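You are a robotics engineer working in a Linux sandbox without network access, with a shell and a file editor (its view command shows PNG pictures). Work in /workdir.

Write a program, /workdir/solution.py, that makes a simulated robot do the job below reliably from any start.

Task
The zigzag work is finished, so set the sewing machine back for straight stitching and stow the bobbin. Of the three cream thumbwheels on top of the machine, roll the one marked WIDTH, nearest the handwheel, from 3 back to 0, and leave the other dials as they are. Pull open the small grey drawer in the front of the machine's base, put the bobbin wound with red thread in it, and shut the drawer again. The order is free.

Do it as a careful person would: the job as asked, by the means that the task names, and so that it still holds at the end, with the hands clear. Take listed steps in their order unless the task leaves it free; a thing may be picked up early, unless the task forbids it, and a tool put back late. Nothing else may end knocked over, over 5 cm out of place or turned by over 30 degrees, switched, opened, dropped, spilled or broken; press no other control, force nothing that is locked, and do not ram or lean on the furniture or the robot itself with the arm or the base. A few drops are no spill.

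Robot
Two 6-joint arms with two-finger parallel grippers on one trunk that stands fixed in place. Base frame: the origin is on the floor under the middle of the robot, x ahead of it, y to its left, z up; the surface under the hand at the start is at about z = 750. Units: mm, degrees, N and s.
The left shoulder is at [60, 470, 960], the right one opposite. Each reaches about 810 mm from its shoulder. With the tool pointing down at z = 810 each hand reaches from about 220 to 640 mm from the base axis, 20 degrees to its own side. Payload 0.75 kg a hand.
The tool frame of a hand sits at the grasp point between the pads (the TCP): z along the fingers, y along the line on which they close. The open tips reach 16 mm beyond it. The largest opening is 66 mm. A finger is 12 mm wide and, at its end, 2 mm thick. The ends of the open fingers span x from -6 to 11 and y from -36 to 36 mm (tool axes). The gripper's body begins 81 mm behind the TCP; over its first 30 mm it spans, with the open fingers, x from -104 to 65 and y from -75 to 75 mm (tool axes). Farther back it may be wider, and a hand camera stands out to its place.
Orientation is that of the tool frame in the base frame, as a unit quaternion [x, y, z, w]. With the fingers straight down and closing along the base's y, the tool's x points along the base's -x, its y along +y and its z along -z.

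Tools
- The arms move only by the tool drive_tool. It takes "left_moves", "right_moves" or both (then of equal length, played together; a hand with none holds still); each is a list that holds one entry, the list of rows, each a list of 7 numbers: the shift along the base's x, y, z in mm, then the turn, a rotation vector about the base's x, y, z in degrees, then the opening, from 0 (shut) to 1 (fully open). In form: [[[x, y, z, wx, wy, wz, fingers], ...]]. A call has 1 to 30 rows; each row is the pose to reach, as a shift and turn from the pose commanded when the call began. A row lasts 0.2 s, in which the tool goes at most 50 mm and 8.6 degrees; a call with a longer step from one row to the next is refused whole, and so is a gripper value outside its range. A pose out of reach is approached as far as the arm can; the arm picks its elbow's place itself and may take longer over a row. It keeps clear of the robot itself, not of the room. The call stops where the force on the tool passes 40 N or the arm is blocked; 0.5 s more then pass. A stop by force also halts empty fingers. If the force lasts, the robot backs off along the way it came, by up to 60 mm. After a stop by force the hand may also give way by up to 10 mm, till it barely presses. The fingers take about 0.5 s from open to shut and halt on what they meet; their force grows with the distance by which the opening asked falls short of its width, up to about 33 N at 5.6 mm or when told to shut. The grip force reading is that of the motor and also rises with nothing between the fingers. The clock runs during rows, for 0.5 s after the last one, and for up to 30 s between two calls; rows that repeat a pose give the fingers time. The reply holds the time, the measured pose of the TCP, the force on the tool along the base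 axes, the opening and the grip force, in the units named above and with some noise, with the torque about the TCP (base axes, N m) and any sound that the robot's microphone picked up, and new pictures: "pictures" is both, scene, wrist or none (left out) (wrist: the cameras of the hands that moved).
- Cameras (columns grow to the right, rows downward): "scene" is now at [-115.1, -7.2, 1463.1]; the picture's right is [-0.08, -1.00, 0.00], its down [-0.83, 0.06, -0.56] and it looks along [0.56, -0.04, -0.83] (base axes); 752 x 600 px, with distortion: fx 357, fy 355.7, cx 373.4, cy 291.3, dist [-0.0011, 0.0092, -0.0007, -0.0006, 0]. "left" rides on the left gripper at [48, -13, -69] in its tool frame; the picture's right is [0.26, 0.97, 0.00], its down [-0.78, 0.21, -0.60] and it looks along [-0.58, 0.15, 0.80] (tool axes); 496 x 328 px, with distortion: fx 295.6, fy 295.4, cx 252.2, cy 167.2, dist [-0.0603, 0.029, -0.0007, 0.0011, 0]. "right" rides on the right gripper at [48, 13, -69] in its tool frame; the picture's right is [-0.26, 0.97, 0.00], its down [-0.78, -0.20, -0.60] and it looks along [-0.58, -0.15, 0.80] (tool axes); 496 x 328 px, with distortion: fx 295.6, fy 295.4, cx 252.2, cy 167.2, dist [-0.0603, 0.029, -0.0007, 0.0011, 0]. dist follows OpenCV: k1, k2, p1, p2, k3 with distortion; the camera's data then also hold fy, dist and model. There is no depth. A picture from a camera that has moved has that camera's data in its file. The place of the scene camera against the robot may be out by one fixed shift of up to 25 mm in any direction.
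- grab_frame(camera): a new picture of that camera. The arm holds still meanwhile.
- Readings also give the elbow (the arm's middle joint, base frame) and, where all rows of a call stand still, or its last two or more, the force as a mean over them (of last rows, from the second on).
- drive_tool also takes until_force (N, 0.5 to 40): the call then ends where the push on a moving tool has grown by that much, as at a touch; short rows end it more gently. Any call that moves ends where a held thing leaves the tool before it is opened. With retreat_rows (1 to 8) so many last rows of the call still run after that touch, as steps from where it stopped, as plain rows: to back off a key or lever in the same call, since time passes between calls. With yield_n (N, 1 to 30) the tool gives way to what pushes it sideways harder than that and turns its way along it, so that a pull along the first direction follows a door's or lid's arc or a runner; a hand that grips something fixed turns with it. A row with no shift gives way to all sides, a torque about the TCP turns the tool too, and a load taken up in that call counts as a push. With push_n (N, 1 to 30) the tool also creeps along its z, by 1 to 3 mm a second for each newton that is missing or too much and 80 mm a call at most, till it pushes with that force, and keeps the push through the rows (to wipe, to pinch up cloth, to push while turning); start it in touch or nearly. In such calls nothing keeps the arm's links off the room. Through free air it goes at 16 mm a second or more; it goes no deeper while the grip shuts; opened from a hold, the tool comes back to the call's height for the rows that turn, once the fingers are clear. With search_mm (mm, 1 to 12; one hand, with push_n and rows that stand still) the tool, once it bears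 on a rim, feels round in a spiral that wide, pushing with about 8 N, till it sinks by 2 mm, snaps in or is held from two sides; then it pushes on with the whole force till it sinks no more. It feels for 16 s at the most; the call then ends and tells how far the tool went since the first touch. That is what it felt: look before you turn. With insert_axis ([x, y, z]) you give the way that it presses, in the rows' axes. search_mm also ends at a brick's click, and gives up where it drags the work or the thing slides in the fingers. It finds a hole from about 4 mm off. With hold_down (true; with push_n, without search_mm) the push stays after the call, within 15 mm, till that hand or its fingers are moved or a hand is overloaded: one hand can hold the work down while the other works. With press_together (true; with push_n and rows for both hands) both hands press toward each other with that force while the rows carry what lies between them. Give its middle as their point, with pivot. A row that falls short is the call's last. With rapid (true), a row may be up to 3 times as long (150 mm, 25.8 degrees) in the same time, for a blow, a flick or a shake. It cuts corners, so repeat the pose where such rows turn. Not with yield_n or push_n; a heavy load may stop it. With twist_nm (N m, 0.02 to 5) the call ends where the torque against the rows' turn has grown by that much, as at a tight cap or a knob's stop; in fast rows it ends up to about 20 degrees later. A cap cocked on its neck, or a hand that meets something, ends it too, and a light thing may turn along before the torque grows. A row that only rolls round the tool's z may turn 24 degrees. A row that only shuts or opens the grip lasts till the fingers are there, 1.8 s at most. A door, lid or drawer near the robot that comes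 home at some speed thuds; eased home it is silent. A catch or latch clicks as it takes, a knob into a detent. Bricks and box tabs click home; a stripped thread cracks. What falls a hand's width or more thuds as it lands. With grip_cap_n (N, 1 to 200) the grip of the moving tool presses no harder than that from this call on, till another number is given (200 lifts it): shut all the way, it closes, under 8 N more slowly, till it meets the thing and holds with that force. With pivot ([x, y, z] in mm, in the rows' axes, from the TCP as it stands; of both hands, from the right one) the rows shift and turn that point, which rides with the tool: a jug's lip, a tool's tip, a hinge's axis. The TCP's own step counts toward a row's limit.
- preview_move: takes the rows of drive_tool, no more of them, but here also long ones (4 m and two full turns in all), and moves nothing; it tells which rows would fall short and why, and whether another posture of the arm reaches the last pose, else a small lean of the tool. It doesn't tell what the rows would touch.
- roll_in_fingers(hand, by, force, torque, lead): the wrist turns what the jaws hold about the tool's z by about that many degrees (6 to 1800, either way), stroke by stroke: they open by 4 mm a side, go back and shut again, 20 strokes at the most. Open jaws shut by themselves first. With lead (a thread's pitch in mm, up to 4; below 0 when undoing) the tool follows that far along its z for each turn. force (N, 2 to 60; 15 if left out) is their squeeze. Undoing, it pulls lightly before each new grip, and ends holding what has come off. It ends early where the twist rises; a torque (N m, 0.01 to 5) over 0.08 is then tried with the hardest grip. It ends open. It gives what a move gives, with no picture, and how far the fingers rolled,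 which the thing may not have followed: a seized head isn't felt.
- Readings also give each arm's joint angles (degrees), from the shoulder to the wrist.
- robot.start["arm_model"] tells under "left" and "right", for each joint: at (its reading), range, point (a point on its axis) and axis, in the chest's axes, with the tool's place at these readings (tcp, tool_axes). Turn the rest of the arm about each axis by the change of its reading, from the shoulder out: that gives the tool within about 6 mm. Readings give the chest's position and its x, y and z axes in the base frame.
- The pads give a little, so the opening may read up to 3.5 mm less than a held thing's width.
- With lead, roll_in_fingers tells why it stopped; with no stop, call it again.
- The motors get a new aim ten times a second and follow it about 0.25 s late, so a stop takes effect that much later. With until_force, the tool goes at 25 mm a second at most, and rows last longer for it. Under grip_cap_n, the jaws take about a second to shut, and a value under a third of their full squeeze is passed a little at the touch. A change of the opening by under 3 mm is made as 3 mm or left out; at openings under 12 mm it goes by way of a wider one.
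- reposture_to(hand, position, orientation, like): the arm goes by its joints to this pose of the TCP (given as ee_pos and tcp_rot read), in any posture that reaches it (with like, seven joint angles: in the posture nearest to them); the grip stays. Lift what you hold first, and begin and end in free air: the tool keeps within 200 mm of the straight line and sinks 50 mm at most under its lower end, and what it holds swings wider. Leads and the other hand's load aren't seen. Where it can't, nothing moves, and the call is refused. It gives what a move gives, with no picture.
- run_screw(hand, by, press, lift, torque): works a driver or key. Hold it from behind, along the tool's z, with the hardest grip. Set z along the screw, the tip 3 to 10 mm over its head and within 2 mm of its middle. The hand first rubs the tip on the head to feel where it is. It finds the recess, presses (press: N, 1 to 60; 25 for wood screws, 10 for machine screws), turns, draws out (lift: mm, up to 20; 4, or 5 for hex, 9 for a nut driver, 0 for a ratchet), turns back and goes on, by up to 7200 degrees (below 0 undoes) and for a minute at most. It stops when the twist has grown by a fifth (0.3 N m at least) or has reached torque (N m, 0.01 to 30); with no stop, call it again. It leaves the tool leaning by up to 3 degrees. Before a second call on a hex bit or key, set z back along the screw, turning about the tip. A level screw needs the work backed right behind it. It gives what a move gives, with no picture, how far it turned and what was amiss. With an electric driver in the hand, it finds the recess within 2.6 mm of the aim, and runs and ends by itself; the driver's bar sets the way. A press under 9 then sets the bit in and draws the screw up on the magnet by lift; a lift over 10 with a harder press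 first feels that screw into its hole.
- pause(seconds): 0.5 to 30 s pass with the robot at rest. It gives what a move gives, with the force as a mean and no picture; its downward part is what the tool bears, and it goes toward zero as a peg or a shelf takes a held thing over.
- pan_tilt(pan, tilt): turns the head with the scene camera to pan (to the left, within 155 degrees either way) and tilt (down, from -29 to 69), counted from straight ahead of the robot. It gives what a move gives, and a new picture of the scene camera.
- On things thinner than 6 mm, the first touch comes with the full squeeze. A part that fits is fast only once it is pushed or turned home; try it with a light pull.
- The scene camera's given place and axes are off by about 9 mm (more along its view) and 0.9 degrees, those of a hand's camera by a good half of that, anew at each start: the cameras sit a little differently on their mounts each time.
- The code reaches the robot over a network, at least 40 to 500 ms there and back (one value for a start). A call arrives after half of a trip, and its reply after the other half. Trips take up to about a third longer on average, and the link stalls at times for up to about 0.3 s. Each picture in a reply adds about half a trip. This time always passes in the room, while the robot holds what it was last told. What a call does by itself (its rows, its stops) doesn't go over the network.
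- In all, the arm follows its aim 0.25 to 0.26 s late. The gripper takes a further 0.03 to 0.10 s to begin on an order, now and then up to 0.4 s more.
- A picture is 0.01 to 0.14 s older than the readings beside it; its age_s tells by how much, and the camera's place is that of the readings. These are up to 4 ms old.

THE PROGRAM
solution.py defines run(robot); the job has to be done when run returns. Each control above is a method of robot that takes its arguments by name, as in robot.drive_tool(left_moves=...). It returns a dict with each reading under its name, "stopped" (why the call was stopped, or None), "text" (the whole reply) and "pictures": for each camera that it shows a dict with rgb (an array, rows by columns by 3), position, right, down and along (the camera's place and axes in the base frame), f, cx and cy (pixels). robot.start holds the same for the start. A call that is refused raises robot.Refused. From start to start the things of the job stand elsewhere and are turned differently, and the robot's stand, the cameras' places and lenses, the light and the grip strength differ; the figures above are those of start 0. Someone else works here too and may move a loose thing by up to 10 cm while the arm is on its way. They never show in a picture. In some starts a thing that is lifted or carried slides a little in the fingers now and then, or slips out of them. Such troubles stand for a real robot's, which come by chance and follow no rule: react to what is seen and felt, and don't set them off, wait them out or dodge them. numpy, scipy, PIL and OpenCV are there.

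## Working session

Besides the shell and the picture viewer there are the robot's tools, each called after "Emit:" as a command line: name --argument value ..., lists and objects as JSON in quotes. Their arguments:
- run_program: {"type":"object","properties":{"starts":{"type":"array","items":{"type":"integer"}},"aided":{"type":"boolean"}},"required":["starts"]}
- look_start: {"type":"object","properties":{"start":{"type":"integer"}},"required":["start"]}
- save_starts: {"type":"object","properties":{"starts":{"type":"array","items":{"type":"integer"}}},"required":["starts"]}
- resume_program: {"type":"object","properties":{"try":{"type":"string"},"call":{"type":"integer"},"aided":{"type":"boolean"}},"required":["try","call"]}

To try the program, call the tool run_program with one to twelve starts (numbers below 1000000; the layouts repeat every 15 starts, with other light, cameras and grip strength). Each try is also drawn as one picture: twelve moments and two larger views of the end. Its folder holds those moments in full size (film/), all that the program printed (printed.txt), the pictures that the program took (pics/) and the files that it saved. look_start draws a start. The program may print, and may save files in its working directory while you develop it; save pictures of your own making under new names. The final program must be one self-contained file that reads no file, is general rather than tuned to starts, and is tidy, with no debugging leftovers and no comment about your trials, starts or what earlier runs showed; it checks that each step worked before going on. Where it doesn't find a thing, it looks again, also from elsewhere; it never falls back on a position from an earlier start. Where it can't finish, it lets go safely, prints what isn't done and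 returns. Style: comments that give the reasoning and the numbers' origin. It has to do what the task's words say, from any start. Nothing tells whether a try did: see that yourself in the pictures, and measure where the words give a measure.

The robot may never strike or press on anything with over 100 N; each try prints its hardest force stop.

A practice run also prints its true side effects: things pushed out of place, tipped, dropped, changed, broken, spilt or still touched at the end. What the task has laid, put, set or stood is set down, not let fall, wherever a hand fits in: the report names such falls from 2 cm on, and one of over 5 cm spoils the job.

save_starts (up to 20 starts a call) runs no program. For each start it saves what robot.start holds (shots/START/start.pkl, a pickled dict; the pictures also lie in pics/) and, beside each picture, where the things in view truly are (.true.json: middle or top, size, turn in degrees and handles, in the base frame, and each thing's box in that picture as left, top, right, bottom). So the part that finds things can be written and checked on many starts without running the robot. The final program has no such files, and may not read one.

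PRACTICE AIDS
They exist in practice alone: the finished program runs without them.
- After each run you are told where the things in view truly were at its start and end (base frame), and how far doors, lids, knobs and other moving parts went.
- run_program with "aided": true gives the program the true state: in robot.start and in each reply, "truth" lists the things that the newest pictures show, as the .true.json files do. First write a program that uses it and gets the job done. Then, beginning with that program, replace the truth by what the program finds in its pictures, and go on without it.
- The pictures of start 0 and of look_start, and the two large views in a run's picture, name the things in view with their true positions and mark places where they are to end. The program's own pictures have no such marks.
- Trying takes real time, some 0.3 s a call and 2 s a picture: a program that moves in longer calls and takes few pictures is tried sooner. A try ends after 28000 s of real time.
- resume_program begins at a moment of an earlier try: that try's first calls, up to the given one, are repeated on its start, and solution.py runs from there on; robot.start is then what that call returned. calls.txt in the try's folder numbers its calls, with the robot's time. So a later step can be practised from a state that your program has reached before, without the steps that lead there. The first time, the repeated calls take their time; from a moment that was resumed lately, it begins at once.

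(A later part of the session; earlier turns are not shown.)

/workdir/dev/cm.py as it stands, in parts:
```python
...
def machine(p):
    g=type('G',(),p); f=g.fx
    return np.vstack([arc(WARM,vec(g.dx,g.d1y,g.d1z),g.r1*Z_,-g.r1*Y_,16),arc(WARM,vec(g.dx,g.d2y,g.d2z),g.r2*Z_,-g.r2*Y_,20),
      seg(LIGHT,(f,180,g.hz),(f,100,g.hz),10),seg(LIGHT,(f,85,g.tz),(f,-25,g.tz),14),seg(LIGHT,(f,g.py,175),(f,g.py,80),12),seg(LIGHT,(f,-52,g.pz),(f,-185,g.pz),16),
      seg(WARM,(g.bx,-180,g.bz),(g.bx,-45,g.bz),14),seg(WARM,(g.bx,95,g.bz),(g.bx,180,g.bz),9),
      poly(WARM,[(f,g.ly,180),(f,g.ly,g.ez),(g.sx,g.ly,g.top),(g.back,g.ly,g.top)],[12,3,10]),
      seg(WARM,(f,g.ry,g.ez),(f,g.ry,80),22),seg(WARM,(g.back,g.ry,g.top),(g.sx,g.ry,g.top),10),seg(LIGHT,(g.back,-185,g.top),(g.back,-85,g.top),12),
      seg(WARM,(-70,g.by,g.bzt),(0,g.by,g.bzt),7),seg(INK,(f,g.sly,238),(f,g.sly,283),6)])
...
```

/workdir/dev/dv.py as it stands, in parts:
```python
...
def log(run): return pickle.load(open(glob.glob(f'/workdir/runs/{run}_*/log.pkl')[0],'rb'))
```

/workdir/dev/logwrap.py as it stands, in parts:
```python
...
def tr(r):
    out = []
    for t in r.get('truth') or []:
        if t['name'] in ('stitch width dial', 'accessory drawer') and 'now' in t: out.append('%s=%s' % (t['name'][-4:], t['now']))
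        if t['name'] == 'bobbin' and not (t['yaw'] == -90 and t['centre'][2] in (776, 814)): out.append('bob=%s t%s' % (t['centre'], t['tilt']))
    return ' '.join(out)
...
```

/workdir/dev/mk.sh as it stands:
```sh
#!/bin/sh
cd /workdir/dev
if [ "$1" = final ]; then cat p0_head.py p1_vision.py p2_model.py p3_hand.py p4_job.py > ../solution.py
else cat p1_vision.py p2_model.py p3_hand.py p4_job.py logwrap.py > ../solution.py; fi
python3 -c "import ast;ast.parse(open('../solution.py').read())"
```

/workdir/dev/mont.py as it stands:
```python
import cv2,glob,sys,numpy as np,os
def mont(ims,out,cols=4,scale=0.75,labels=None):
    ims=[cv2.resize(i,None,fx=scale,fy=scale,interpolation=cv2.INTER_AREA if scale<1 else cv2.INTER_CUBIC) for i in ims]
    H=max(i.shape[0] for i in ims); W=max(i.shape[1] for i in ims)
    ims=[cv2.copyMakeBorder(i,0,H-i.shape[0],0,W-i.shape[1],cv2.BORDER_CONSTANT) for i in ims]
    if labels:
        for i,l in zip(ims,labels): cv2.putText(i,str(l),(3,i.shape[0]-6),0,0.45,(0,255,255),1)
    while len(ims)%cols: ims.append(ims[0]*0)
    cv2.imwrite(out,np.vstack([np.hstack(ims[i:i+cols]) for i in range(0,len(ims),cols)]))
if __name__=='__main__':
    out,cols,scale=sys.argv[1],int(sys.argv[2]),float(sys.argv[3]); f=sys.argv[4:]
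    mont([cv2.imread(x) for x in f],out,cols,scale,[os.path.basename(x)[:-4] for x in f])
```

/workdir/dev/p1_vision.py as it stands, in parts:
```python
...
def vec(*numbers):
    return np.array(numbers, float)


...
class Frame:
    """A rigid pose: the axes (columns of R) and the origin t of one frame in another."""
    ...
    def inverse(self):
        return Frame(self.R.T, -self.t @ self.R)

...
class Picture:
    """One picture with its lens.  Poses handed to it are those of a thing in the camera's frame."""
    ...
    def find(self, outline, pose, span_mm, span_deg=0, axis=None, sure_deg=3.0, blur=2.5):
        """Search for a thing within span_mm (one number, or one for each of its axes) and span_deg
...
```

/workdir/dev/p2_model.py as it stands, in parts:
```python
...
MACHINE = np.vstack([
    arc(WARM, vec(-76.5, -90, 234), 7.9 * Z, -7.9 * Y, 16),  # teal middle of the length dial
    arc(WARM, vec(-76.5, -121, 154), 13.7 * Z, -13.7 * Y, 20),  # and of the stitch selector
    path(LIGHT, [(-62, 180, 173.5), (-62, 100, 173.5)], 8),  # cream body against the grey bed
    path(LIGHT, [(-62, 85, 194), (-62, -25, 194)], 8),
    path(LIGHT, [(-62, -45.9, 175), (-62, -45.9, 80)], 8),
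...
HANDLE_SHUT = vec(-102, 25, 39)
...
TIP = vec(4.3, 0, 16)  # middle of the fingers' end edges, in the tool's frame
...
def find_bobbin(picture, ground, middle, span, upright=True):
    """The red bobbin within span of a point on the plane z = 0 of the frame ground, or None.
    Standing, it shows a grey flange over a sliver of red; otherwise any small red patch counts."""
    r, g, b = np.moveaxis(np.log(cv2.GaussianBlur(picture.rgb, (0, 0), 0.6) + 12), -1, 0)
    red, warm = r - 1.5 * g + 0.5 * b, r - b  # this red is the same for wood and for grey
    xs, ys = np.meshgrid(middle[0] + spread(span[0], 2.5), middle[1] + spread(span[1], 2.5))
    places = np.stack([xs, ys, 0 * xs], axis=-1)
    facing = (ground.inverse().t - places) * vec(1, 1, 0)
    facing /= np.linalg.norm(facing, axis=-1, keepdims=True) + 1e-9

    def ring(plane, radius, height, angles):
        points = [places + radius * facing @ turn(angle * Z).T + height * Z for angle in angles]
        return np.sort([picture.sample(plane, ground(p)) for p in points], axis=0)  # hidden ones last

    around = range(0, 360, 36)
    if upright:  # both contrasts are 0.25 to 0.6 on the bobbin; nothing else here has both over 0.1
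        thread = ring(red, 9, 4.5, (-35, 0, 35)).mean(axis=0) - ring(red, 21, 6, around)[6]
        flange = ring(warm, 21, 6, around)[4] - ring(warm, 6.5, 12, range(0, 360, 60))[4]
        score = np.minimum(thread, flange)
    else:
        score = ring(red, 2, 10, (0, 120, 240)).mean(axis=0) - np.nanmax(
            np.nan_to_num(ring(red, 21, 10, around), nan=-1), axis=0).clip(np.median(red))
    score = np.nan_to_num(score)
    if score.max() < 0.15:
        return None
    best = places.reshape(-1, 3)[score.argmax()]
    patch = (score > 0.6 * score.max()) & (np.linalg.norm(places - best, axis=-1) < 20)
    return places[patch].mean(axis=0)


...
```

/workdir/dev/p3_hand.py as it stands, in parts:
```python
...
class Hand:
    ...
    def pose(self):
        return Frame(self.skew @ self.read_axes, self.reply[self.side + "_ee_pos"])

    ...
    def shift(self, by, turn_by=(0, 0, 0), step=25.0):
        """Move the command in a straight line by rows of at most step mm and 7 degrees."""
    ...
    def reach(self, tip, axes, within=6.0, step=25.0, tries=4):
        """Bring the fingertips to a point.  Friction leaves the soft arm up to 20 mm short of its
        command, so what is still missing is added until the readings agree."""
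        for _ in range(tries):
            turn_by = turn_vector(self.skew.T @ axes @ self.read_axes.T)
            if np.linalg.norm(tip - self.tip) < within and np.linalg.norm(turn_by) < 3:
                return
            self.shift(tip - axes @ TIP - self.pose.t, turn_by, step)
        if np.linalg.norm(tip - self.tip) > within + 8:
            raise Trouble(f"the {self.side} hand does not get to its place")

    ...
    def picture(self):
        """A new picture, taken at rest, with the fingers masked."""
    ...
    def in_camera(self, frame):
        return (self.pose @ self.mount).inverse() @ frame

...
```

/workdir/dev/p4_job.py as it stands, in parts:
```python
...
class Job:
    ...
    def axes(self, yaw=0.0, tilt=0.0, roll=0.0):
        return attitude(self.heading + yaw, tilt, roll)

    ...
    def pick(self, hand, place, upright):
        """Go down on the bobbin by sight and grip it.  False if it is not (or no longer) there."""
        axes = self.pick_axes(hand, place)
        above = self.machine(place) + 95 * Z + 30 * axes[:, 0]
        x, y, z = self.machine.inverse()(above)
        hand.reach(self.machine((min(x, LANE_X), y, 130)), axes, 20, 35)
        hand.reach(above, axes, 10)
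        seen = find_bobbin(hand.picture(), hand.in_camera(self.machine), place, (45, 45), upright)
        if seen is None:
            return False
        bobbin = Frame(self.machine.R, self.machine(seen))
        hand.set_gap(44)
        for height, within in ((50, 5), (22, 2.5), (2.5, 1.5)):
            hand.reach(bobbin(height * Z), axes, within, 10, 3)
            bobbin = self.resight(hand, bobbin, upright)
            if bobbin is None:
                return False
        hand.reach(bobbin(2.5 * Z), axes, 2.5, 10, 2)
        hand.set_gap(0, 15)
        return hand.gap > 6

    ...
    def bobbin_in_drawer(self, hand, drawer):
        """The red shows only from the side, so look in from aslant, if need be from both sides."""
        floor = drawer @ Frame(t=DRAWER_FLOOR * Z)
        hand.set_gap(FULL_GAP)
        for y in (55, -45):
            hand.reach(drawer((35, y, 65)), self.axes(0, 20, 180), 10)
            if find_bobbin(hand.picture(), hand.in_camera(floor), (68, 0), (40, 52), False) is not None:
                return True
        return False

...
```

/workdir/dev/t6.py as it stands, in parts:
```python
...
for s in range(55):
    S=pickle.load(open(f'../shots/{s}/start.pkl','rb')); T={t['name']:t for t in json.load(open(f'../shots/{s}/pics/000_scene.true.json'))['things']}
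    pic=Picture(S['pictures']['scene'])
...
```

Emit:
run_program --starts '[0]' --aided true

```text
start 0: the program ran to its end; ended at 220 s after 115 calls; force stops 0; side effects: none; picture: runs/009_start0/film.png
truly, at the start (base frame, mm): stitch width dial middle [409.0, -93.0, 1020.0], turned to 43.8 degrees (shut 0.0, open 88.0); accessory drawer middle [416.0, 25.0, 778.0], slid to 0.0 (shut 0.0, open 95.0); bobbin middle [399.0, 322.0, 756.0], turned 144.0 degrees; handwheel middle [454.0, -203.0, 987.0], turned to -0.0 degrees (shut 0.0, open 360.0); sewing pedal middle [399.0, -400.0, 787.0], turned to -0.0 degrees (shut 0.0, open 12.0); winder spindle middle [444.0, -112.0, 1054.0], turned to 0.0 degrees (shut 0.0, open 360.0); thread tension dial middle [408.0, 105.0, 1020.0], turned to 41.1 degrees (shut 0.0, open 110.0); foot control middle [400.0, -400.0, 763.0], turned -90.0 degrees; stitch length dial middle [381.0, -90.0, 984.0], turned to 100.0 degrees (shut 0.0, open 200.0); power switch middle [435.0, -196.0, 855.0], slid to -0.0 (shut 0.0, open 9.0); stitch selector dial middle [381.0, -121.0, 904.0], turned to 60.0 degrees (shut 0.0, open 180.0); felt pen middle [239.0, 650.0, 756.0], turned -90.0 degrees
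truly, at the end (base frame, mm): stitch width dial middle [409.0, -92.0, 1020.0], turned to -0.0 degrees (shut 0.0, open 88.0); accessory drawer middle [330.0, 25.0, 778.0], slid to 85.6 (shut 0.0, open 95.0); bobbin middle [399.0, 322.0, 756.0], turned 144.0 degrees; accessory drawer top [344.0, 25.0, 770.0], turned -90.0 degrees; handwheel middle [454.0, -202.0, 987.0], turned to 0.0 degrees (shut 0.0, open 360.0); sewing pedal middle [399.0, -400.0, 787.0], turned to -0.0 degrees (shut 0.0, open 12.0); thread tension dial middle [408.0, 105.0, 1020.0], turned to 41.1 degrees (shut 0.0, open 110.0); winder spindle middle [444.0, -112.0, 1054.0], turned to -0.0 degrees (shut 0.0, open 360.0); foot control middle [400.0, -400.0, 763.0], turned -90.0 degrees; stitch length dial middle [381.0, -90.0, 984.0], turned to 100.0 degrees (shut 0.0, open 200.0); power switch middle [435.0, -196.0, 855.0], slid to -0.0 (shut 0.0, open 9.0); stitch selector dial middle [381.0, -121.0, 904.0], turned to 60.0 degrees (shut 0.0, open 180.0); felt pen middle [239.0, 650.0, 756.0], turned -90.0 degrees
truly, parts that move: stitch width dial turns from 0 (shut) to 88 (open) degrees: 43.8 at the start, -0 to 43.8 on the way, -0 at the end; accessory drawer slides from 0 (shut) to 95 (open) mm: 0 at the start, 0 to 85.6 on the way, 85.6 at the end; handwheel turns from 0 (shut) to 360 (open) degrees: -0 at the start, -0 to -0 on the way, 0 at the end; sewing pedal turns from 0 (shut) to 12 (open) degrees: -0 at the start, -0 to -0 on the way, -0 at the end; winder spindle turns from 0 (shut) to 360 (open) degrees: 0 at the start, 0 to 0 on the way, -0 at the end; thread tension dial turns from 0 (shut) to 110 (open) degrees: 41.1 at the start, 41.1 to 41.1 on the way, 41.1 at the end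; stitch length dial turns from 0 (shut) to 200 (open) degrees: 100 at the start, 100 to 100 on the way, 100 at the end; power switch slides from 0 (shut) to 9 (open) mm: -0 at the start, -0 to -0 on the way, -0 at the end
Not done: the bobbin could not be taken to the drawer
```

```bash
cd /workdir/dev && cat > nt.sh <<'EOF'
#!/bin/sh
sed 's/array(\(\[[^]]*\]\))/\1/g; s/  */ /g' /workdir/runs/$1_*/notes.txt
EOF
chmod +x nt.sh; ./nt.sh 009 | grep -v shift | cut -c1-170 | head -100; python3 mont.py ../v/a.png 5 0.6 $(ls ../runs/009*/pics/*_left.png ../runs/009*/pics/*_right.png | head -20)
```

```text
 0 find 78 20 agree 1.00 n 78
 0 find 78 20 agree 0.99 n 78
 0 == clear_hands None t 0.0
 1 find 199 (150, 300, 0) agree 0.97 n 199
 1 == find_machine None t None
 1 == clear_hands None t None
 2 find 199 (150, 300, 0) agree 0.96 n 199
 2 find_bobbin [-51.9 323.4 0. ] ((-20, 50), (240, 600)) dial=43.8 awer=0.0 bob=[399.0, 322.0, 756.0] t0
 2 == spot_bobbin ([-51.9, 323.4, 0. ], True) t None
 3 gap (66.0,) 65.9 0.0
 4 reach r [ 330. -73.6 1120. ] err [-0. 0.4 -1.8] F [-10.8, -20.4, -15.5] gap 65.9
 5 find 199 50 agree 1.00 n 105
 5 locate r ([452.8, 0.2, 747.3], [ -6. , -22.8, -2.7], 'tip', [-124. , -71.4, 371. ], 'skew', [1.5, 0.8, 0.3]) dial=43.8 awer=0.0 bob=[399.0, 322.0, 756.0] t0
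 6 gap (0,) 0.0 24.5
 8 reach r [ 399.8 -95.5 1075.5] err [ 0.8 -0.6 -2.4] F [1.9, 4.2, -4.2] gap 0.0
 9 find 287 8 agree 0.97 n 64
 9 locate r ([451.9, 0.4, 748.1], [-0.9, 0.2, 0.8], 'tip', [-52.3, -95.9, 325.5], 'skew', [ 1.6, 0.7, -0.1]) dial=43.8 awer=0.0 bob=[399.0, 322.0, 756.0] t0
 10 wheel_angle 14.75 dial=43.8 awer=0.0 bob=[399.0, 322.0, 756.0] t0
 12 reach r [ 405. -103.2 1061.4] err [-0.5 -0.7 0. ] F [12.8, 18.8, 8.0] gap 0.0
 13 find 287 8 agree 0.96 n 56
 13 locate r ([451.8, 0.6, 748.3], [-0.1, 0.1, 0.2], 'tip', [ -48.6, -103.9, 313.3], 'skew', [ 1.6, 0.6, -0.3]) dial=43.8 awer=0.0 bob=[399.0, 322.0, 756.0] t0
 17 reach r [ 408.3 -103. 1053.3] err [ 0.2 -1.6 6.1] F [0.6, 0.4, 5.2] gap 0.0
 18 find 287 8 agree 0.97 n 59
 18 locate r ([452. , 0.5, 748.5], [ 0.2, -0. , 0.2], 'tip', [ -45.3, -104.1, 310.8], 'skew', [ 1.5, 0.3, -0.4]) dial=43.8 awer=0.0 bob=[399.0, 322.0, 756.0] t0
 25 press [ 1.2 0.9 -0.1] F [-2.8, 2.1, 16.4]
 31 reach r [ 399. -95.1 1076.6] err [ 1. -0.4 0.3] F [8.8, 15.3, 5.4] gap 0.0
 32 find 287 8 agree 0.97 n 68
 32 locate r ([452.1, 0.5, 748. ], [ 0.1, -0. , -0.5], 'tip', [-53.4, -95.5, 329.1], 'skew', [ 1.6, 0.5, -0.1]) dial=-0.0 awer=0.0 bob=[399.0, 322.0, 756.0] t0
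 33 wheel_angle -0.5 dial=-0.0 awer=0.0 bob=[399.0, 322.0, 756.0] t0
 33 == zero_width None t 49.1
 34 reach r [ 381.7 -96.2 1123.9] err [ 0.6 -3. 9.5] F [-7.4, -12.8, -12.9] gap 0.0
 35 reach r [ 279. -100.5 1133.4] err [ 0.4 3.6 -3.6] F [7.7, 17.5, 9.4] gap 0.0
 35 == back_off None t 52.8
 36 reach r [ 300. -470. 1142.] err [-1.8 -4. 12. ] F [-8.4, 1.0, -11.3] gap 65.9
 36 == clear_hands None t 56.0
 37 reach l [240.5 187.6 992.3] err [-4. 5.9 -2. ] F [-4.4, 10.8, -3.7] gap 65.9
 37 == gate None t 59.6
 37 == start_work None t 59.6
 38 gap (66.0,) 65.9 0.0
 39 reach l [290.5 23.2 886.3] err [ 2.4 1. -3.5] F [-3.4, 14.4, 1.5] gap 65.9
 40 find 88 45 agree 1.00 n 88
 40 locate l ([352.3, 27.8, 790.4], [1.7, 3.9, 4.1], 'tip', [-59.3, -2.8, 92.5], 'skew', [-1.2, 0.1, 2.8]) dial=-0.0 awer=0.0 bob=[399.0, 322.0, 756.0] t0
 41 reach l [322.3 27.5 828.4] err [-2.8 -1. 1.8] F [-5.2, 10.8, 2.5] gap 65.9
 42 find 88 12 agree 1.00 n 88
 42 locate l ([351.4, 25.6, 790.5], [-0.9, -2.2, 0.1], 'tip', [-31.8, 1. , 39.5], 'skew', [-1.3, 0.1, 2.7]) dial=-0.0 awer=0.0 bob=[399.0, 322.0, 756.0] t0
 42 == see_drawer [351.4 25.6 790.5] t 69.1
 43 reach l [337.4 25.5 804.5] err [-0.8 -1.9 -0.7] F [-9.4, 17.6, 2.0] gap 65.9
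 44 find 88 8 agree 0.99 n 88
 44 locate l ([349.7, 25.4, 790.2], [-1.7, -0.2, -0.3], 'tip', [-13. , -1.7, 13.7], 'skew', [-1.3, 0.1, 3.5]) dial=-0.0 awer=0.0 bob=[399.0, 322.0, 756.0] t0
 48 reach l [335.7 25.2 777.2] err [-0.1 1.2 -2.6] F [-0.6, 0.4, -0.6] gap 65.9
 49 find 88 8 agree 0.99 n 88
 49 locate l ([349.8, 25.1, 790.1], [ 0.1, -0.3, -0.2], 'tip', [-14.2, 1.5, -15.6], 'skew', [-1.7, -0. , 3.8]) dial=-0.0 awer=0.0 bob=[399.0, 322.0, 756.0] t0
 49 == face_handle [349.8 25.1 790.1] t 78.3
 51 reach l [357.8 25.2 775.8] err [ 0.7 -0. -0.1] F [-8.7, 18.8, 2.3] gap 65.9
 52 gap (0,) 47.2 32.7
 52 == grip_handle None t 83.0
 55 gap (66.0,) 65.9 0.1
 57 reach l [249.9 24.3 805.1] err [-0.6 0.4 -0.6] F [3.2, -13.8, -7.9] gap 65.9
 57 == leave_handle None t 92.9
 58 find 126 8 agree 1.00 n 92
 58 locate l ([264.8, 25.1, 790.1], [-0.1, -0.2, -0.2], 'tip', [-15.5, -0.2, 14.6], 'skew', [-2.2, -0.4, 3.7]) dial=-0.0 awer=85.6 bob=[399.0, 322.0, 756.0] t0
 58 == open_drawer None t 94.0
 58 == start_work None t 94.0
 59 gap (66.0,) 65.9 0.0
 60 reach l [274.8 24.2 875.1] err [ 0.1 0.6 -4.3] F [-0.2, 4.1, -8.0] gap 65.9
 61 find 126 25 agree 0.94 n 116
 61 locate l ([263.5, 25.5, 787.6], [-1.3, 1.5, -2.4], 'tip', [10.8, -1.3, 83.5], 'skew', [-2. , 0.8, 3.5]) dial=-0.0 awer=85.6 bob=[399.0, 322.0, 756.0] t0
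 61 == see_drawer [263.5 25.5 787.6] t 98.4
 61 == start_work None t 98.4
 61 reach l [274.3 24.4 871.1] err [0. 0. 0.] F [0.5, 2.8, -7.6] gap 65.9
 61 reach l [274.3 24.4 878.6] err [ 0. -0. -7.5] F [0.5, 2.8, -7.6] gap 65.9
 61 == back_off None t 98.4
 61 == pick_axes [0.7 0.7 0. ] [ 0. 0. -1.]
 63 reach l [272.9 343.8 878.6] err [-0.2 0.3 5.8] F [1.4, -3.0, 7.1] gap 65.9
 64 reach l [417.2 345.6 843.6] err [-5.7 2.1 -5.3] F [-14.0, 4.5, -0.7] gap 65.9
 65 find_bobbin None ([-51.9, 323.4, 0. ], (45, 45), True) dial=-0.0 awer=85.6 bob=[399.0, 322.0, 756.0] t0 bob=[651.0, 482.0, 760.0] t0 bob=[651.0, 530.0, 760.0] t0 bob=
 65 == pick False t 106.3
 66 reach l [412.4 347.7 888.5] err [ -1.8 1.2 -12.1] F [-2.0, -0.1, -10.1] gap 65.9
 67 reach l [272.8 347.2 878.6] err [ 5.7 -0.8 9.8] F [11.0, -6.5, -0.5] gap 65.9
 67 == back_off None t 110.4
 68 reach l [239.8 188.8 993.6] err [-1.4 2.8 0.6] F [-4.3, 11.8, -5.0] gap 65.9
 68 == gate None t 112.8
 69 reach l [ 300. 470. 1142.] err [ 2.7 -5. 2.1] F [-9.8, -0.5, -12.5] gap 65.9
 69 == clear_hands None t 116.5
 70 find 199 (150, 300, 0) agree 0.96 n 199
 70 find_bobbin [-50.5 322.8 0. ] ((-20, 50), (240, 600)) dial=-0.0 awer=85.6 bob=[399.0, 322.0, 756.0] t0
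 70 == spot_bobbin ([-50.5, 322.8, 0. ], True) t None
 70 == clear_hands None t None
 71 reach l [239.8 188.8 993.6] err [-1.4 5. -0.5] F [-4.6, 11.9, -3.2] gap 65.9
 71 == gate None t 121.3
 71 == start_work None t 121.3
 71 reach l [238.4 193.8 993.1] err [0. 0. 0.] F [-4.6, 11.9, -3.2] gap 65.9
 71 reach l [238.4 193.8 993.1] err [0. 0. 0.] F [-4.6, 11.9, -3.2] gap 65.9
 71 == back_off None t 121.3
 71 == pick_axes [0.7 0.7 0. ] [ 0. 0. -1.]
 72 reach l [272.9 343.1 878.6] err [ 1.4 -5.7 4.6] F [1.3, -0.4, 7.0] gap 65.9
 73 reach l [418.6 344.9 843.6] err [-5.4 1.8 -4.7] F [-13.7, 4.3, -0.1] gap 65.9
 74 find_bobbin None ([-50.5, 322.8, 0. ], (45, 45), True) dial=-0.0 awer=85.6 bob=[399.0, 322.0, 756.0] t0 bob=[651.0, 482.0, 760.0] t0 bob=[651.0, 530.0, 760.0] t0 bob=
 74 == pick False t 126.9
 75 reach l [414.4 346.9 889. ] err [ -2.3 1.7 -11.6] F [-0.4, -0.3, -9.4] gap 65.9
```

View /workdir/v/a.png

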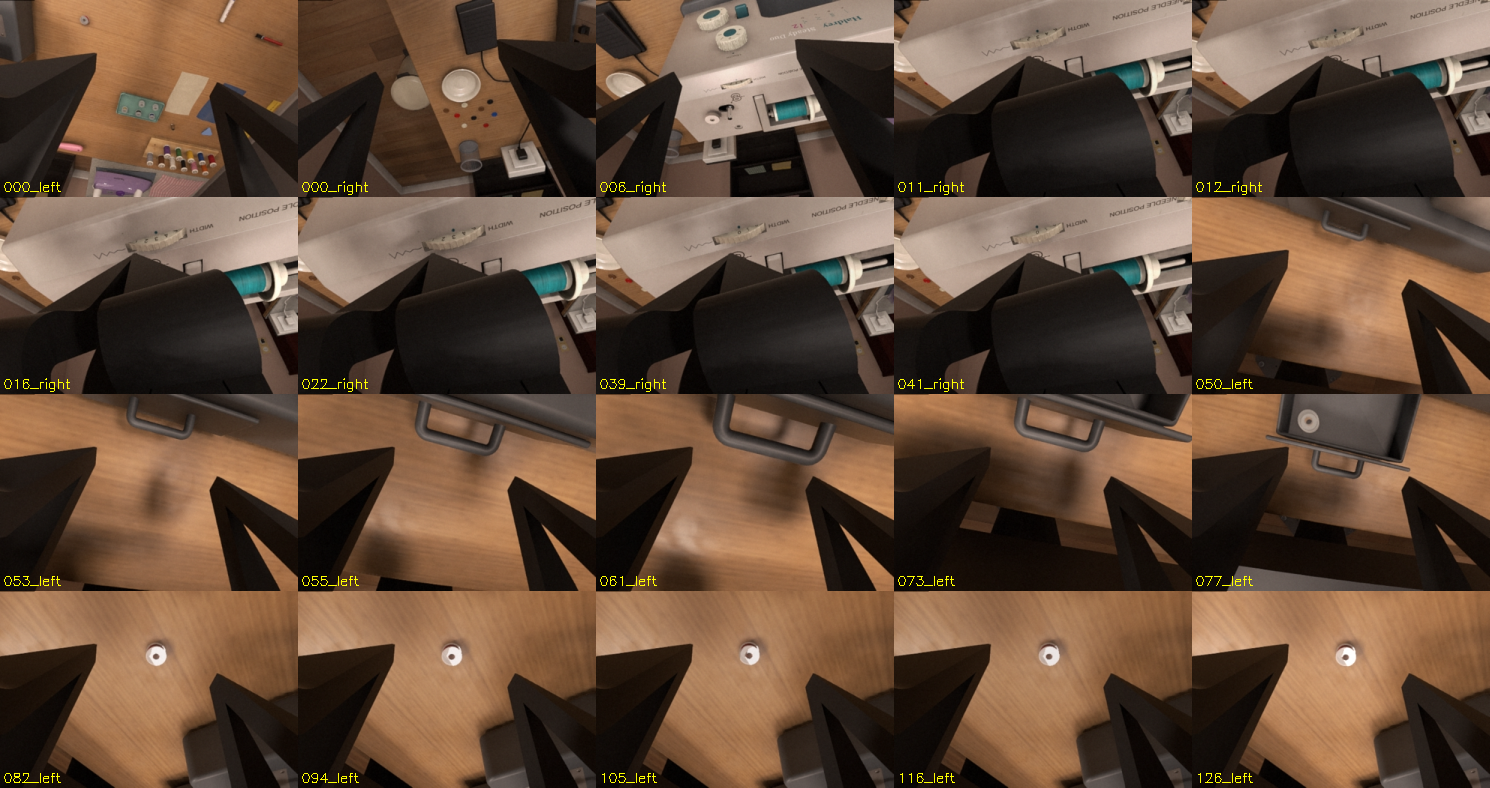

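```bash
cd /workdir/dev && python3 - <<'EOF'
from dv import *
d=glob.glob('../runs/009*')[0]; e=glob.glob('../runs/003*')[0]
ims=[cv2.imread(f'{d}/pics/082_left.png')[70:145,222:297],cv2.imread(f'{d}/pics/105_left.png')[70:145,222:297],cv2.imread(f'{e}/pics/028_left.png')[37:112,362:437],cv2.imread(f'{e}/pics/029_left.png')[82:157,410:485]]
mont(ims,'../v/a.png',4,5)
EOF
```

```text
(no output)
```

View /workdir/v/a.png

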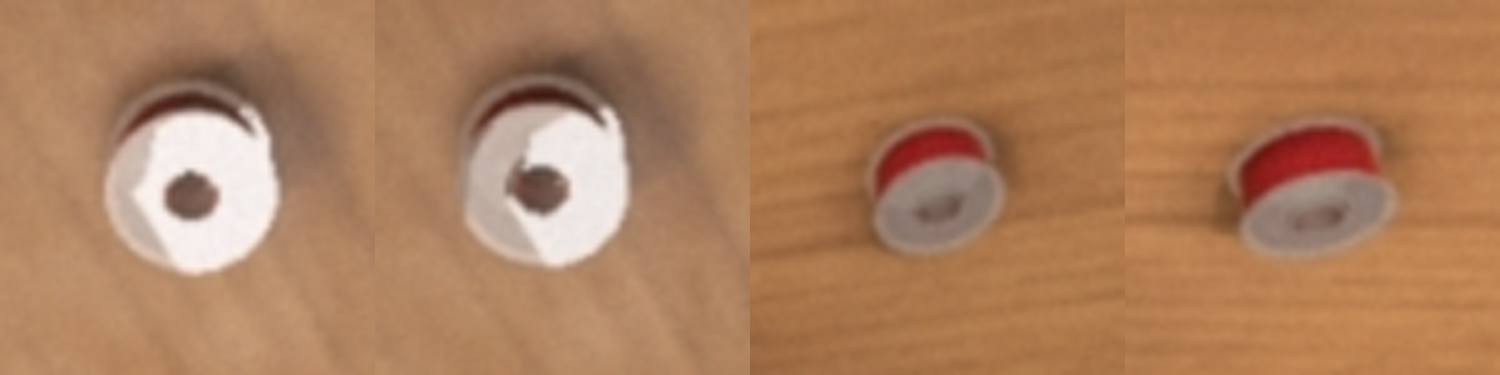

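```bash
cd /workdir/dev && cat >> dv.py <<'EOF'
def shots(run):
    d=glob.glob(f'/workdir/runs/{run}_*')[0]; L=pickle.load(open(d+'/log.pkl','rb')); out=[]
    for i,kind,arg,R,t,o1,o2,free in pickle.load(open(d+'/shots.pkl','rb')):
        if i==0: continue
        P=L[i][2].get('pictures') or {}
        if not P: continue
        cam=list(P)[0]; pic=Picture(P[cam]); pic.free=np.unpackbits(free)[:pic.free.size].reshape(pic.free.shape)
        out.append(dict(i=i,kind=kind,arg=arg,pose=Frame(R,t),out=Frame(o1,o2) if kind=='find' else o1,pic=pic,cam=cam,reply=L[i][2]))
    return out
EOF
cat > t7.py <<'EOF'
from dv import *
src=open('p2_model.py').read().replace("    score = np.nan_to_num(score)\n","    score = np.nan_to_num(score); k=score.argmax(); print('score %.2f'%score.max(), ('thread %.2f flange %.2f max %.2f %.2f'%(thread.flat[k],flange.flat[k],np.nanmax(thread),np.nanmax(flange))) if upright else '',end=' ')\n")
exec(src)
for s in shots(sys.argv[1]):
    if s['kind']=='bobbin' and s['cam']!='scene':
        a,k=s['arg']; print(s['i'],find_bobbin(s['pic'],s['pose'],*a,**k))
        r,g,b=np.moveaxis(np.log(cv2.GaussianBlur(s['pic'].rgb,(0,0),0.6)+12),-1,0); red=r-1.5*g+.5*b; warm=r-b
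        im=np.hstack([(red[60:150,210:310]+.2)*200,warm[60:150,210:310]*200]).clip(0,255).astype(np.uint8)
print(red[84:94,260].round(2).tolist(),warm[80:130:2,260].round(2).tolist())
cv2.imwrite('../v/a.png',cv2.resize(im,None,fx=5,fy=5,interpolation=0))
EOF
python3 t7.py 009
```

```text
score 0.09 thread 0.09 flange 0.37 max 0.09 0.48 65 None
score 0.11 thread 0.11 flange 0.40 max 0.11 0.46 74 None
score 0.15 thread 0.15 flange 0.39 max 0.15 0.44 83 None
score 0.09 thread 0.09 flange 0.36 max 0.09 0.48 92 None
score 0.12 thread 0.12 flange 0.17 max 0.12 0.50 101 None
score 0.10 thread 0.10 flange 0.37 max 0.10 0.45 110 None
[0.18000000715255737, 0.1899999976158142, 0.18000000715255737, 0.1599999964237213, 0.12999999523162842, 0.14000000059604645, 0.20000000298023224, 0.2800000011920929, 0.25999999046325684, 0.12999999523162842] [0.5199999809265137, 0.5299999713897705, 0.5199999809265137, 0.47999998927116394, 0.33000001311302185, 0.4099999964237213, 0.47999998927116394, 0.09000000357627869, 0.009999999776482582, 0.009999999776482582, 0.009999999776482582, 0.009999999776482582, 0.009999999776482582, 0.05999999865889549, 0.1899999976158142, 0.27000001072883606, 0.18000000715255737, 0.05000000074505806, 0.009999999776482582, 0.009999999776482582, 0.009999999776482582, 0.019999999552965164, 0.11999999731779099, 0.4399999976158142, 0.5400000214576721]
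```

```bash
cd /workdir/dev && cat > t8.py <<'EOF'
from dv import *
src=open('p2_model.py').read().replace("    score = np.nan_to_num(score)\n","    score = np.nan_to_num(score); global DBG; DBG=(places,score)\n")
exec(src)
A=[];B=[];C=[]
for s in range(55):
    S=pickle.load(open(f'../shots/{s}/start.pkl','rb')); T={t['name']:t for t in json.load(open(f'../shots/{s}/pics/000_scene.true.json'))['things']}
    pic=Picture(S['pictures']['scene'])
    seen,q,v=pic.find(MACHINE,pic.camera.inverse()@Frame(np.eye(3),(500,0,750)),(150,300,0),20,axis=Z,sure_deg=1.5,blur=2.0)
    M0=vec(*T['accessory drawer']['handles'][0])-HANDLE_SHUT; tb=vec(*T['bobbin']['centre'])-M0
    find_bobbin(pic,seen,(-20,50),(240,600)); P,sc=DBG; near=np.linalg.norm((P-tb)[...,:2],axis=-1)<25
    A.append(sc[near].max()); f=np.where(near,0,sc); B.append((round(float(f.max()),2),*P.reshape(-1,3)[f.argmax()][:2].round().tolist()))
    find_bobbin(pic,seen,(-100,300),(220,350),False); P,sc=DBG; near=np.linalg.norm((P-tb)[...,:2],axis=-1)<25; f=np.where(near,0,sc)
    C.append((round(float(sc[near].max()),2),round(float(f.max()),2),*P.reshape(-1,3)[f.argmax()][:2].round().tolist()))
print(np.sort(A).round(2).tolist()); print(sorted(B)[-8:]); print(sorted(C,key=lambda c:c[1])[::4])
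EOF
python3 t8.py
```

```text
[0.15000000596046448, 0.18000000715255737, 0.1899999976158142, 0.1899999976158142, 0.20999999344348907, 0.20999999344348907, 0.20999999344348907, 0.23000000417232513, 0.23000000417232513, 0.23000000417232513, 0.23999999463558197, 0.23999999463558197, 0.23999999463558197, 0.23999999463558197, 0.25999999046325684, 0.25999999046325684, 0.25999999046325684, 0.25999999046325684, 0.25999999046325684, 0.25999999046325684, 0.27000001072883606, 0.2800000011920929, 0.2800000011920929, 0.2800000011920929, 0.2800000011920929, 0.28999999165534973, 0.28999999165534973, 0.28999999165534973, 0.3100000023841858, 0.3100000023841858, 0.3199999928474426, 0.3199999928474426, 0.3199999928474426, 0.33000001311302185, 0.33000001311302185, 0.33000001311302185, 0.33000001311302185, 0.3400000035762787, 0.3400000035762787, 0.3400000035762787, 0.3499999940395355, 0.3499999940395355, 0.3499999940395355, 0.36000001430511475, 0.3700000047683716, 0.3700000047683716, 0.3700000047683716, 0.3799999952316284, 0.3799999952316284, 0.3799999952316284, 0.3799999952316284, 0.3799999952316284, 0.4000000059604645, 0.4099999964237213, 0.41999998688697815]
[(0.05, 142.0, 552.0), (0.05, 200.0, -405.0), (0.05, 200.0, -28.0), (0.05, 202.0, -412.0), (0.05, 202.0, -405.0), (0.05, 205.0, -405.0), (0.06, -108.0, -370.0), (0.06, 140.0, 558.0)]
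[(0.4, 0.02, -240.0, 572.0), (0.3, 0.03, -295.0, 538.0), (0.21, 0.04, -288.0, 225.0), (0.24, 0.04, -282.0, 435.0), (0.4, 0.05, -285.0, 28.0), (0.26, 0.06, -280.0, 460.0), (0.43, 0.06, 45.0, 160.0), (0.41, 0.06, -278.0, 628.0), (0.37, 0.07, -280.0, 312.0), (0.27, 0.07, -282.0, 245.0), (0.52, 0.08, -285.0, 425.0), (0.27, 0.09, -285.0, 18.0), (0.42, 0.11, -288.0, 48.0), (0.38, 0.15, -285.0, -22.0)]
```

```bash
cd /workdir/dev && ./nt.sh 009 | cut -c1-150 | sed -n '14,100p'
```

```text
 5 locate r ([452.8, 0.2, 747.3], [ -6. , -22.8, -2.7], 'tip', [-124. , -71.4, 371. ], 'skew', [1.5, 0.8, 0.3]) dial=43.8 awer=0.0 bob=[399.0, 322.0, 
 6 gap (0,) 0.0 24.5
 7 shift r [ 67.2 -23. -42.8] tip [ 398.6 -90.3 1057.3] F [13.9, 21.4, 8.6]
 8 shift r [ 0.8 -5.6 18.1] tip [ 400.6 -96. 1073.1] F [1.9, 4.2, -4.2]
 8 reach r [ 399.8 -95.5 1075.5] err [ 0.8 -0.6 -2.4] F [1.9, 4.2, -4.2] gap 0.0
 9 find 287 8 agree 0.97 n 64
 9 locate r ([451.9, 0.4, 748.1], [-0.9, 0.2, 0.8], 'tip', [-52.3, -95.9, 325.5], 'skew', [ 1.6, 0.7, -0.1]) dial=43.8 awer=0.0 bob=[399.0, 322.0, 756
 10 wheel_angle 14.75 dial=43.8 awer=0.0 bob=[399.0, 322.0, 756.0] t0
 11 shift r [ 4.3 -7.1 -12.8] tip [ 407. -103.6 1064.7] F [12.7, 19.3, 8.0]
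 12 shift r [-1.9 0.4 -3.2] tip [ 404.5 -103.8 1061.5] F [12.8, 18.8, 8.0]
 12 reach r [ 405. -103.2 1061.4] err [-0.5 -0.7 0. ] F [12.8, 18.8, 8.0] gap 0.0
 13 find 287 8 agree 0.96 n 56
 13 locate r ([451.8, 0.6, 748.3], [-0.1, 0.1, 0.2], 'tip', [ -48.6, -103.9, 313.3], 'skew', [ 1.6, 0.6, -0.3]) dial=43.8 awer=0.0 bob=[399.0, 322.0, 
 14 shift r [ 3.8 1. -8.3] tip [ 407.7 -103.9 1055.8] F [10.2, 15.7, 6.3]
 15 shift r [ 0.7 1.1 -2.5] tip [ 407.6 -104.6 1056.3] F [-2.4, -2.1, -5.9]
 16 shift r [ 0.8 1.7 -3. ] tip [ 408.2 -105.2 1059.5] F [0.2, -0.8, 0.9]
 17 shift r [ 0.2 2.3 -6.2] tip [ 408.5 -104.6 1059.4] F [0.6, 0.4, 5.2]
 17 reach r [ 408.3 -103. 1053.3] err [ 0.2 -1.6 6.1] F [0.6, 0.4, 5.2] gap 0.0
 18 find 287 8 agree 0.97 n 59
 18 locate r ([452. , 0.5, 748.5], [ 0.2, -0. , 0.2], 'tip', [ -45.3, -104.1, 310.8], 'skew', [ 1.5, 0.3, -0.4]) dial=43.8 awer=0.0 bob=[399.0, 322.0,
 19 shift r [ 1.1 0. -2.8] tip [ 408.6 -102.9 1057.4] F [0.1, 1.3, 7.0]
 20 shift r [ 1.1 0. -2.8] tip [ 409.2 -102.4 1054.5] F [1.1, 2.2, 6.4]
 21 shift r [ 1.1 0. -2.8] tip [ 409.9 -102.1 1051.2] F [-1.1, 1.1, 5.5]
 22 shift r [ 1.1 0. -2.8] tip [ 411.5 -102.5 1048.1] F [1.5, 2.5, 6.2]
 23 shift r [ 1.1 0. -2.8] tip [ 411.9 -102.3 1046.9] F [1.7, 3.1, 10.5]
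 24 shift r [ 1.1 0. -2.8] tip [ 412.2 -102.2 1046.8] F [0.1, 7.0, 16.8]
 25 shift r [ 1.1 0. -2.8] tip [ 412.2 -102.1 1046.9] F [-2.8, 2.1, 16.4]
 25 press [ 1.2 0.9 -0.1] F [-2.8, 2.1, 16.4]
 26 shift r [-0.2 15. 0. ] tip [ 412. -84. 1047.6] F [-8.8, -9.1, 3.2]
 27 shift r [-0.1 7.1 0. ] tip [ 412.3 -81.1 1046.7] F [-13.7, -17.0, 1.8]
 28 shift r [-0.1 4.2 0. ] tip [ 412.9 -77.1 1045.2] F [-13.0, -15.8, -1.0]
 29 shift r [-16.9 -0.2 41.7] tip [ 398.2 -76. 1074. ] F [-8.7, -16.4, -10.1]
 30 shift r [ 0.9 -19.1 2.7] tip [ 399.1 -90.6 1064.7] F [13.0, 21.0, 9.2]
 31 shift r [-0.3 -5. 11.9] tip [ 400. -95.5 1076.9] F [8.8, 15.3, 5.4]
 31 reach r [ 399. -95.1 1076.6] err [ 1. -0.4 0.3] F [8.8, 15.3, 5.4] gap 0.0
 32 find 287 8 agree 0.97 n 68
 32 locate r ([452.1, 0.5, 748. ], [ 0.1, -0. , -0.5], 'tip', [-53.4, -95.5, 329.1], 'skew', [ 1.6, 0.5, -0.1]) dial=-0.0 awer=0.0 bob=[399.0, 322.0, 
 33 wheel_angle -0.5 dial=-0.0 awer=0.0 bob=[399.0, 322.0, 756.0] t0
 33 == zero_width None t 49.1
 34 shift r [-18.2 -0.5 46.6] tip [ 382.3 -99.3 1133.4] F [-7.4, -12.8, -12.9]
 34 reach r [ 381.7 -96.2 1123.9] err [ 0.6 -3. 9.5] F [-7.4, -12.8, -12.9] gap 0.0
 35 shift r [-103.3 -1.3 0. ] tip [ 279.5 -96.9 1129.7] F [7.7, 17.5, 9.4]
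 35 reach r [ 279. -100.5 1133.4] err [ 0.4 3.6 -3.6] F [7.7, 17.5, 9.4] gap 0.0
 35 == back_off None t 52.8
 36 shift r [ 26.8 -373. 11.8] tip [ 298.2 -474. 1154. ] F [-8.4, 1.0, -11.3]
 36 reach r [ 300. -470. 1142.] err [-1.8 -4. 12. ] F [-8.4, 1.0, -11.3] gap 65.9
 36 == clear_hands None t 56.0
 37 shift l [ -62.9 -287.2 -149.5] tip [236.6 193.5 990.3] F [-4.4, 10.8, -3.7]
 37 reach l [240.5 187.6 992.3] err [-4. 5.9 -2. ] F [-4.4, 10.8, -3.7] gap 65.9
 37 == gate None t 59.6
 37 == start_work None t 59.6
 38 gap (66.0,) 65.9 0.0
 39 shift l [ 42.9 -165.5 -110.5] tip [292.9 24.3 882.8] F [-3.4, 14.4, 1.5]
 39 reach l [290.5 23.2 886.3] err [ 2.4 1. -3.5] F [-3.4, 14.4, 1.5] gap 65.9
 40 find 88 45 agree 1.00 n 88
 40 locate l ([352.3, 27.8, 790.4], [1.7, 3.9, 4.1], 'tip', [-59.3, -2.8, 92.5], 'skew', [-1.2, 0.1, 2.8]) dial=-0.0 awer=0.0 bob=[399.0, 322.0, 756.0
 41 shift l [ 30.9 3.8 -52.6] tip [319.5 26.4 830.1] F [-5.2, 10.8, 2.5]
 41 reach l [322.3 27.5 828.4] err [-2.8 -1. 1.8] F [-5.2, 10.8, 2.5] gap 65.9
 42 find 88 12 agree 1.00 n 88
 42 locate l ([351.4, 25.6, 790.5], [-0.9, -2.2, 0.1], 'tip', [-31.8, 1. , 39.5], 'skew', [-1.3, 0.1, 2.7]) dial=-0.0 awer=0.0 bob=[399.0, 322.0, 756.
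 42 == see_drawer [351.4 25.6 790.5] t 69.1
 43 shift l [ 21.3 -0.8 -22.9] tip [336.6 23.6 803.8] F [-9.4, 17.6, 2.0]
 43 reach l [337.4 25.5 804.5] err [-0.8 -1.9 -0.7] F [-9.4, 17.6, 2.0] gap 65.9
 44 find 88 8 agree 0.99 n 88
 44 locate l ([349.7, 25.4, 790.2], [-1.7, -0.2, -0.3], 'tip', [-13. , -1.7, 13.7], 'skew', [-1.3, 0.1, 3.5]) dial=-0.0 awer=0.0 bob=[399.0, 322.0, 75
 45 shift l [ -1. 1.8 -26.6] tip [337.8 23.2 780.1] F [-0.7, -0.2, 5.2]
 46 shift l [-2.1 2. -2.9] tip [336.3 26.6 775.1] F [3.6, -6.9, 3.6]
 47 shift l [-0.6 -1.4 2.1] tip [336.2 26.5 775. ] F [4.3, -9.2, 2.7]
 48 shift l [-0.5 -1.3 2.3] tip [335.6 26.4 774.6] F [-0.6, 0.4, -0.6]
 48 reach l [335.7 25.2 777.2] err [-0.1 1.2 -2.6] F [-0.6, 0.4, -0.6] gap 65.9
 49 find 88 8 agree 0.99 n 88
 49 locate l ([349.8, 25.1, 790.1], [ 0.1, -0.3, -0.2], 'tip', [-14.2, 1.5, -15.6], 'skew', [-1.7, -0. , 3.8]) dial=-0.0 awer=0.0 bob=[399.0, 322.0, 7
 49 == face_handle [349.8 25.1 790.1] t 78.3
 50 shift l [22.3 -1.2 1.3] tip [355.3 24. 779.1] F [-10.2, 18.8, 2.0]
 51 shift l [ 2.4 1.1 -3.4] tip [358.5 25.2 775.7] F [-8.7, 18.8, 2.3]
 51 reach l [357.8 25.2 775.8] err [ 0.7 -0. -0.1] F [-8.7, 18.8, 2.3] gap 65.9
 52 gap (0,) 47.2 32.7
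 52 == grip_handle None t 83.0
 53 shift l [-60. -0.7 -0. ] tip [306.9 25.2 775.8] F [9.6, -15.3, 4.1]
 54 shift l [-33.2 -0.4 -0. ] tip [273.8 25.3 776. ] F [7.7, -15.2, 3.3]
 55 gap (66.0,) 65.9 0.1
 56 shift l [-18. -0.2 30. ] tip [249.5 25.7 793.1] F [5.3, -16.1, -7.0]
 57 shift l [ 0.3 -1.2 11.9] tip [249.3 24.6 804.5] F [3.2, -13.8, -7.9]
 57 reach l [249.9 24.3 805.1] err [-0.6 0.4 -0.6] F [3.2, -13.8, -7.9] gap 65.9
 57 == leave_handle None t 92.9
 58 find 126 8 agree 1.00 n 92
 58 locate l ([264.8, 25.1, 790.1], [-0.1, -0.2, -0.2], 'tip', [-15.5, -0.2, 14.6], 'skew', [-2.2, -0.4, 3.7]) dial=-0.0 awer=85.6 bob=[399.0, 322.0, 
```

```bash
cd /workdir/dev && python3 - <<'EOF'
s=open('p2_model.py').read()
s=s.replace("if score.max() < 0.15:","if score.max() < (0.1 if upright else 0.16):")
open('p2_model.py','w').write(s)
s=open('p3_hand.py').read()
s=s.replace('''            if np.linalg.norm(tip - self.tip) < within and np.linalg.norm(turn_by) < 3:
                return
            self.shift(tip - axes @ TIP - self.pose.t, turn_by, step)''','''            if np.linalg.norm(turn_by) > 3:
                self.shift(tip - axes @ TIP - self.pose.t, turn_by, step)
            elif np.linalg.norm(tip - self.tip) > within:
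                self.shift(tip - self.tip, step=step)
            else:
                return''')
open('p3_hand.py','w').write(s)
s=open('p4_job.py').read()
s=s.replace("above = self.machine(place) + 95 * Z + 30 * axes[:, 0]","above = self.machine(place) + 70 * Z + 70 * axes[:, 0]")
s=s.replace('''        for y in (55, -45):
            hand.reach(drawer((35, y, 65)), self.axes(0, 20, 180), 10)
            if find_bobbin(hand.picture(), hand.in_camera(floor), (68, 0), (40, 52), False) is not None:
                return True
        return False''','''        hand.reach(drawer((20, 0, 65)), self.axes(0, 15, 180), 15)
        hand.reach(drawer((20, hand.sign * 60, 55)), self.axes(0, 0, hand.sign * 110), 10)
        return find_bobbin(hand.picture(), hand.in_camera(floor), (68, 0), (40, 52), False) is not None''')
open('p4_job.py','w').write(s)
s=open('logwrap.py').read()
s=s.replace("t['centre'][2] in (776, 814))","t['centre'][2] in (776, 814)) and t['centre'][0] < 630")
open('logwrap.py','w').write(s)
EOF
./mk.sh
```

```text
(no output)
```

Emit:
run_program --starts '[0]' --aided true

```text
start 0: the program ran to its end; ended at 238 s after 139 calls; force stops 0; side effects: none; picture: runs/010_start0/film.png
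truly, at the start (base frame, mm): stitch width dial middle [409.0, -93.0, 1020.0], turned to 43.8 degrees (shut 0.0, open 88.0); accessory drawer middle [416.0, 25.0, 778.0], slid to 0.0 (shut 0.0, open 95.0); bobbin middle [399.0, 322.0, 756.0], turned 144.0 degrees; handwheel middle [454.0, -203.0, 987.0], turned to -0.0 degrees (shut 0.0, open 360.0); sewing pedal middle [399.0, -400.0, 787.0], turned to -0.0 degrees (shut 0.0, open 12.0); winder spindle middle [444.0, -112.0, 1054.0], turned to 0.0 degrees (shut 0.0, open 360.0); thread tension dial middle [408.0, 105.0, 1020.0], turned to 41.1 degrees (shut 0.0, open 110.0); foot control middle [400.0, -400.0, 763.0], turned -90.0 degrees; stitch length dial middle [381.0, -90.0, 984.0], turned to 100.0 degrees (shut 0.0, open 200.0); power switch middle [435.0, -196.0, 855.0], slid to -0.0 (shut 0.0, open 9.0); stitch selector dial middle [381.0, -121.0, 904.0], turned to 60.0 degrees (shut 0.0, open 180.0); felt pen middle [239.0, 650.0, 756.0], turned -90.0 degrees
truly, at the end (base frame, mm): stitch width dial middle [409.0, -92.0, 1020.0], turned to -0.0 degrees (shut 0.0, open 88.0); accessory drawer middle [416.0, 25.0, 778.0], slid to -0.0 (shut 0.0, open 95.0); handwheel middle [455.0, -203.0, 987.0], turned to 0.0 degrees (shut 0.0, open 360.0); sewing pedal middle [399.0, -400.0, 787.0], turned to -0.0 degrees (shut 0.0, open 12.0); winder spindle middle [444.0, -112.0, 1054.0], turned to 0.0 degrees (shut 0.0, open 360.0); thread tension dial middle [408.0, 105.0, 1020.0], turned to 41.1 degrees (shut 0.0, open 110.0); foot control middle [400.0, -400.0, 763.0], turned -90.0 degrees; stitch length dial middle [381.0, -90.0, 984.0], turned to 100.0 degrees (shut 0.0, open 200.0); power switch middle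 [436.0, -196.0, 855.0], slid to -0.0 (shut 0.0, open 9.0); felt pen middle [239.0, 650.0, 756.0], turned -90.0 degrees
truly, parts that move: stitch width dial turns from 0 (shut) to 88 (open) degrees: 43.8 at the start, -0 to 43.8 on the way, -0 at the end; accessory drawer slides from 0 (shut) to 95 (open) mm: 0 at the start, 0 to 85.3 on the way, -0 at the end; handwheel turns from 0 (shut) to 360 (open) degrees: -0 at the start, -0 to -0 on the way, 0 at the end; sewing pedal turns from 0 (shut) to 12 (open) degrees: -0 at the start, -0 to -0 on the way, -0 at the end; winder spindle turns from 0 (shut) to 360 (open) degrees: 0 at the start, 0 to 0 on the way, 0 at the end; thread tension dial turns from 0 (shut) to 110 (open) degrees: 41.1 at the start, 41.1 to 41.1 on the way, 41.1 at the end; stitch length dial turns from 0 (shut) to 200 (open) degrees: 100 at the start, 100 to 100 on the way, 100 at the end; power switch slides from 0 (shut) to 9 (open) mm: -0 at the start, -0 to -0 on the way, -0 at the end
```

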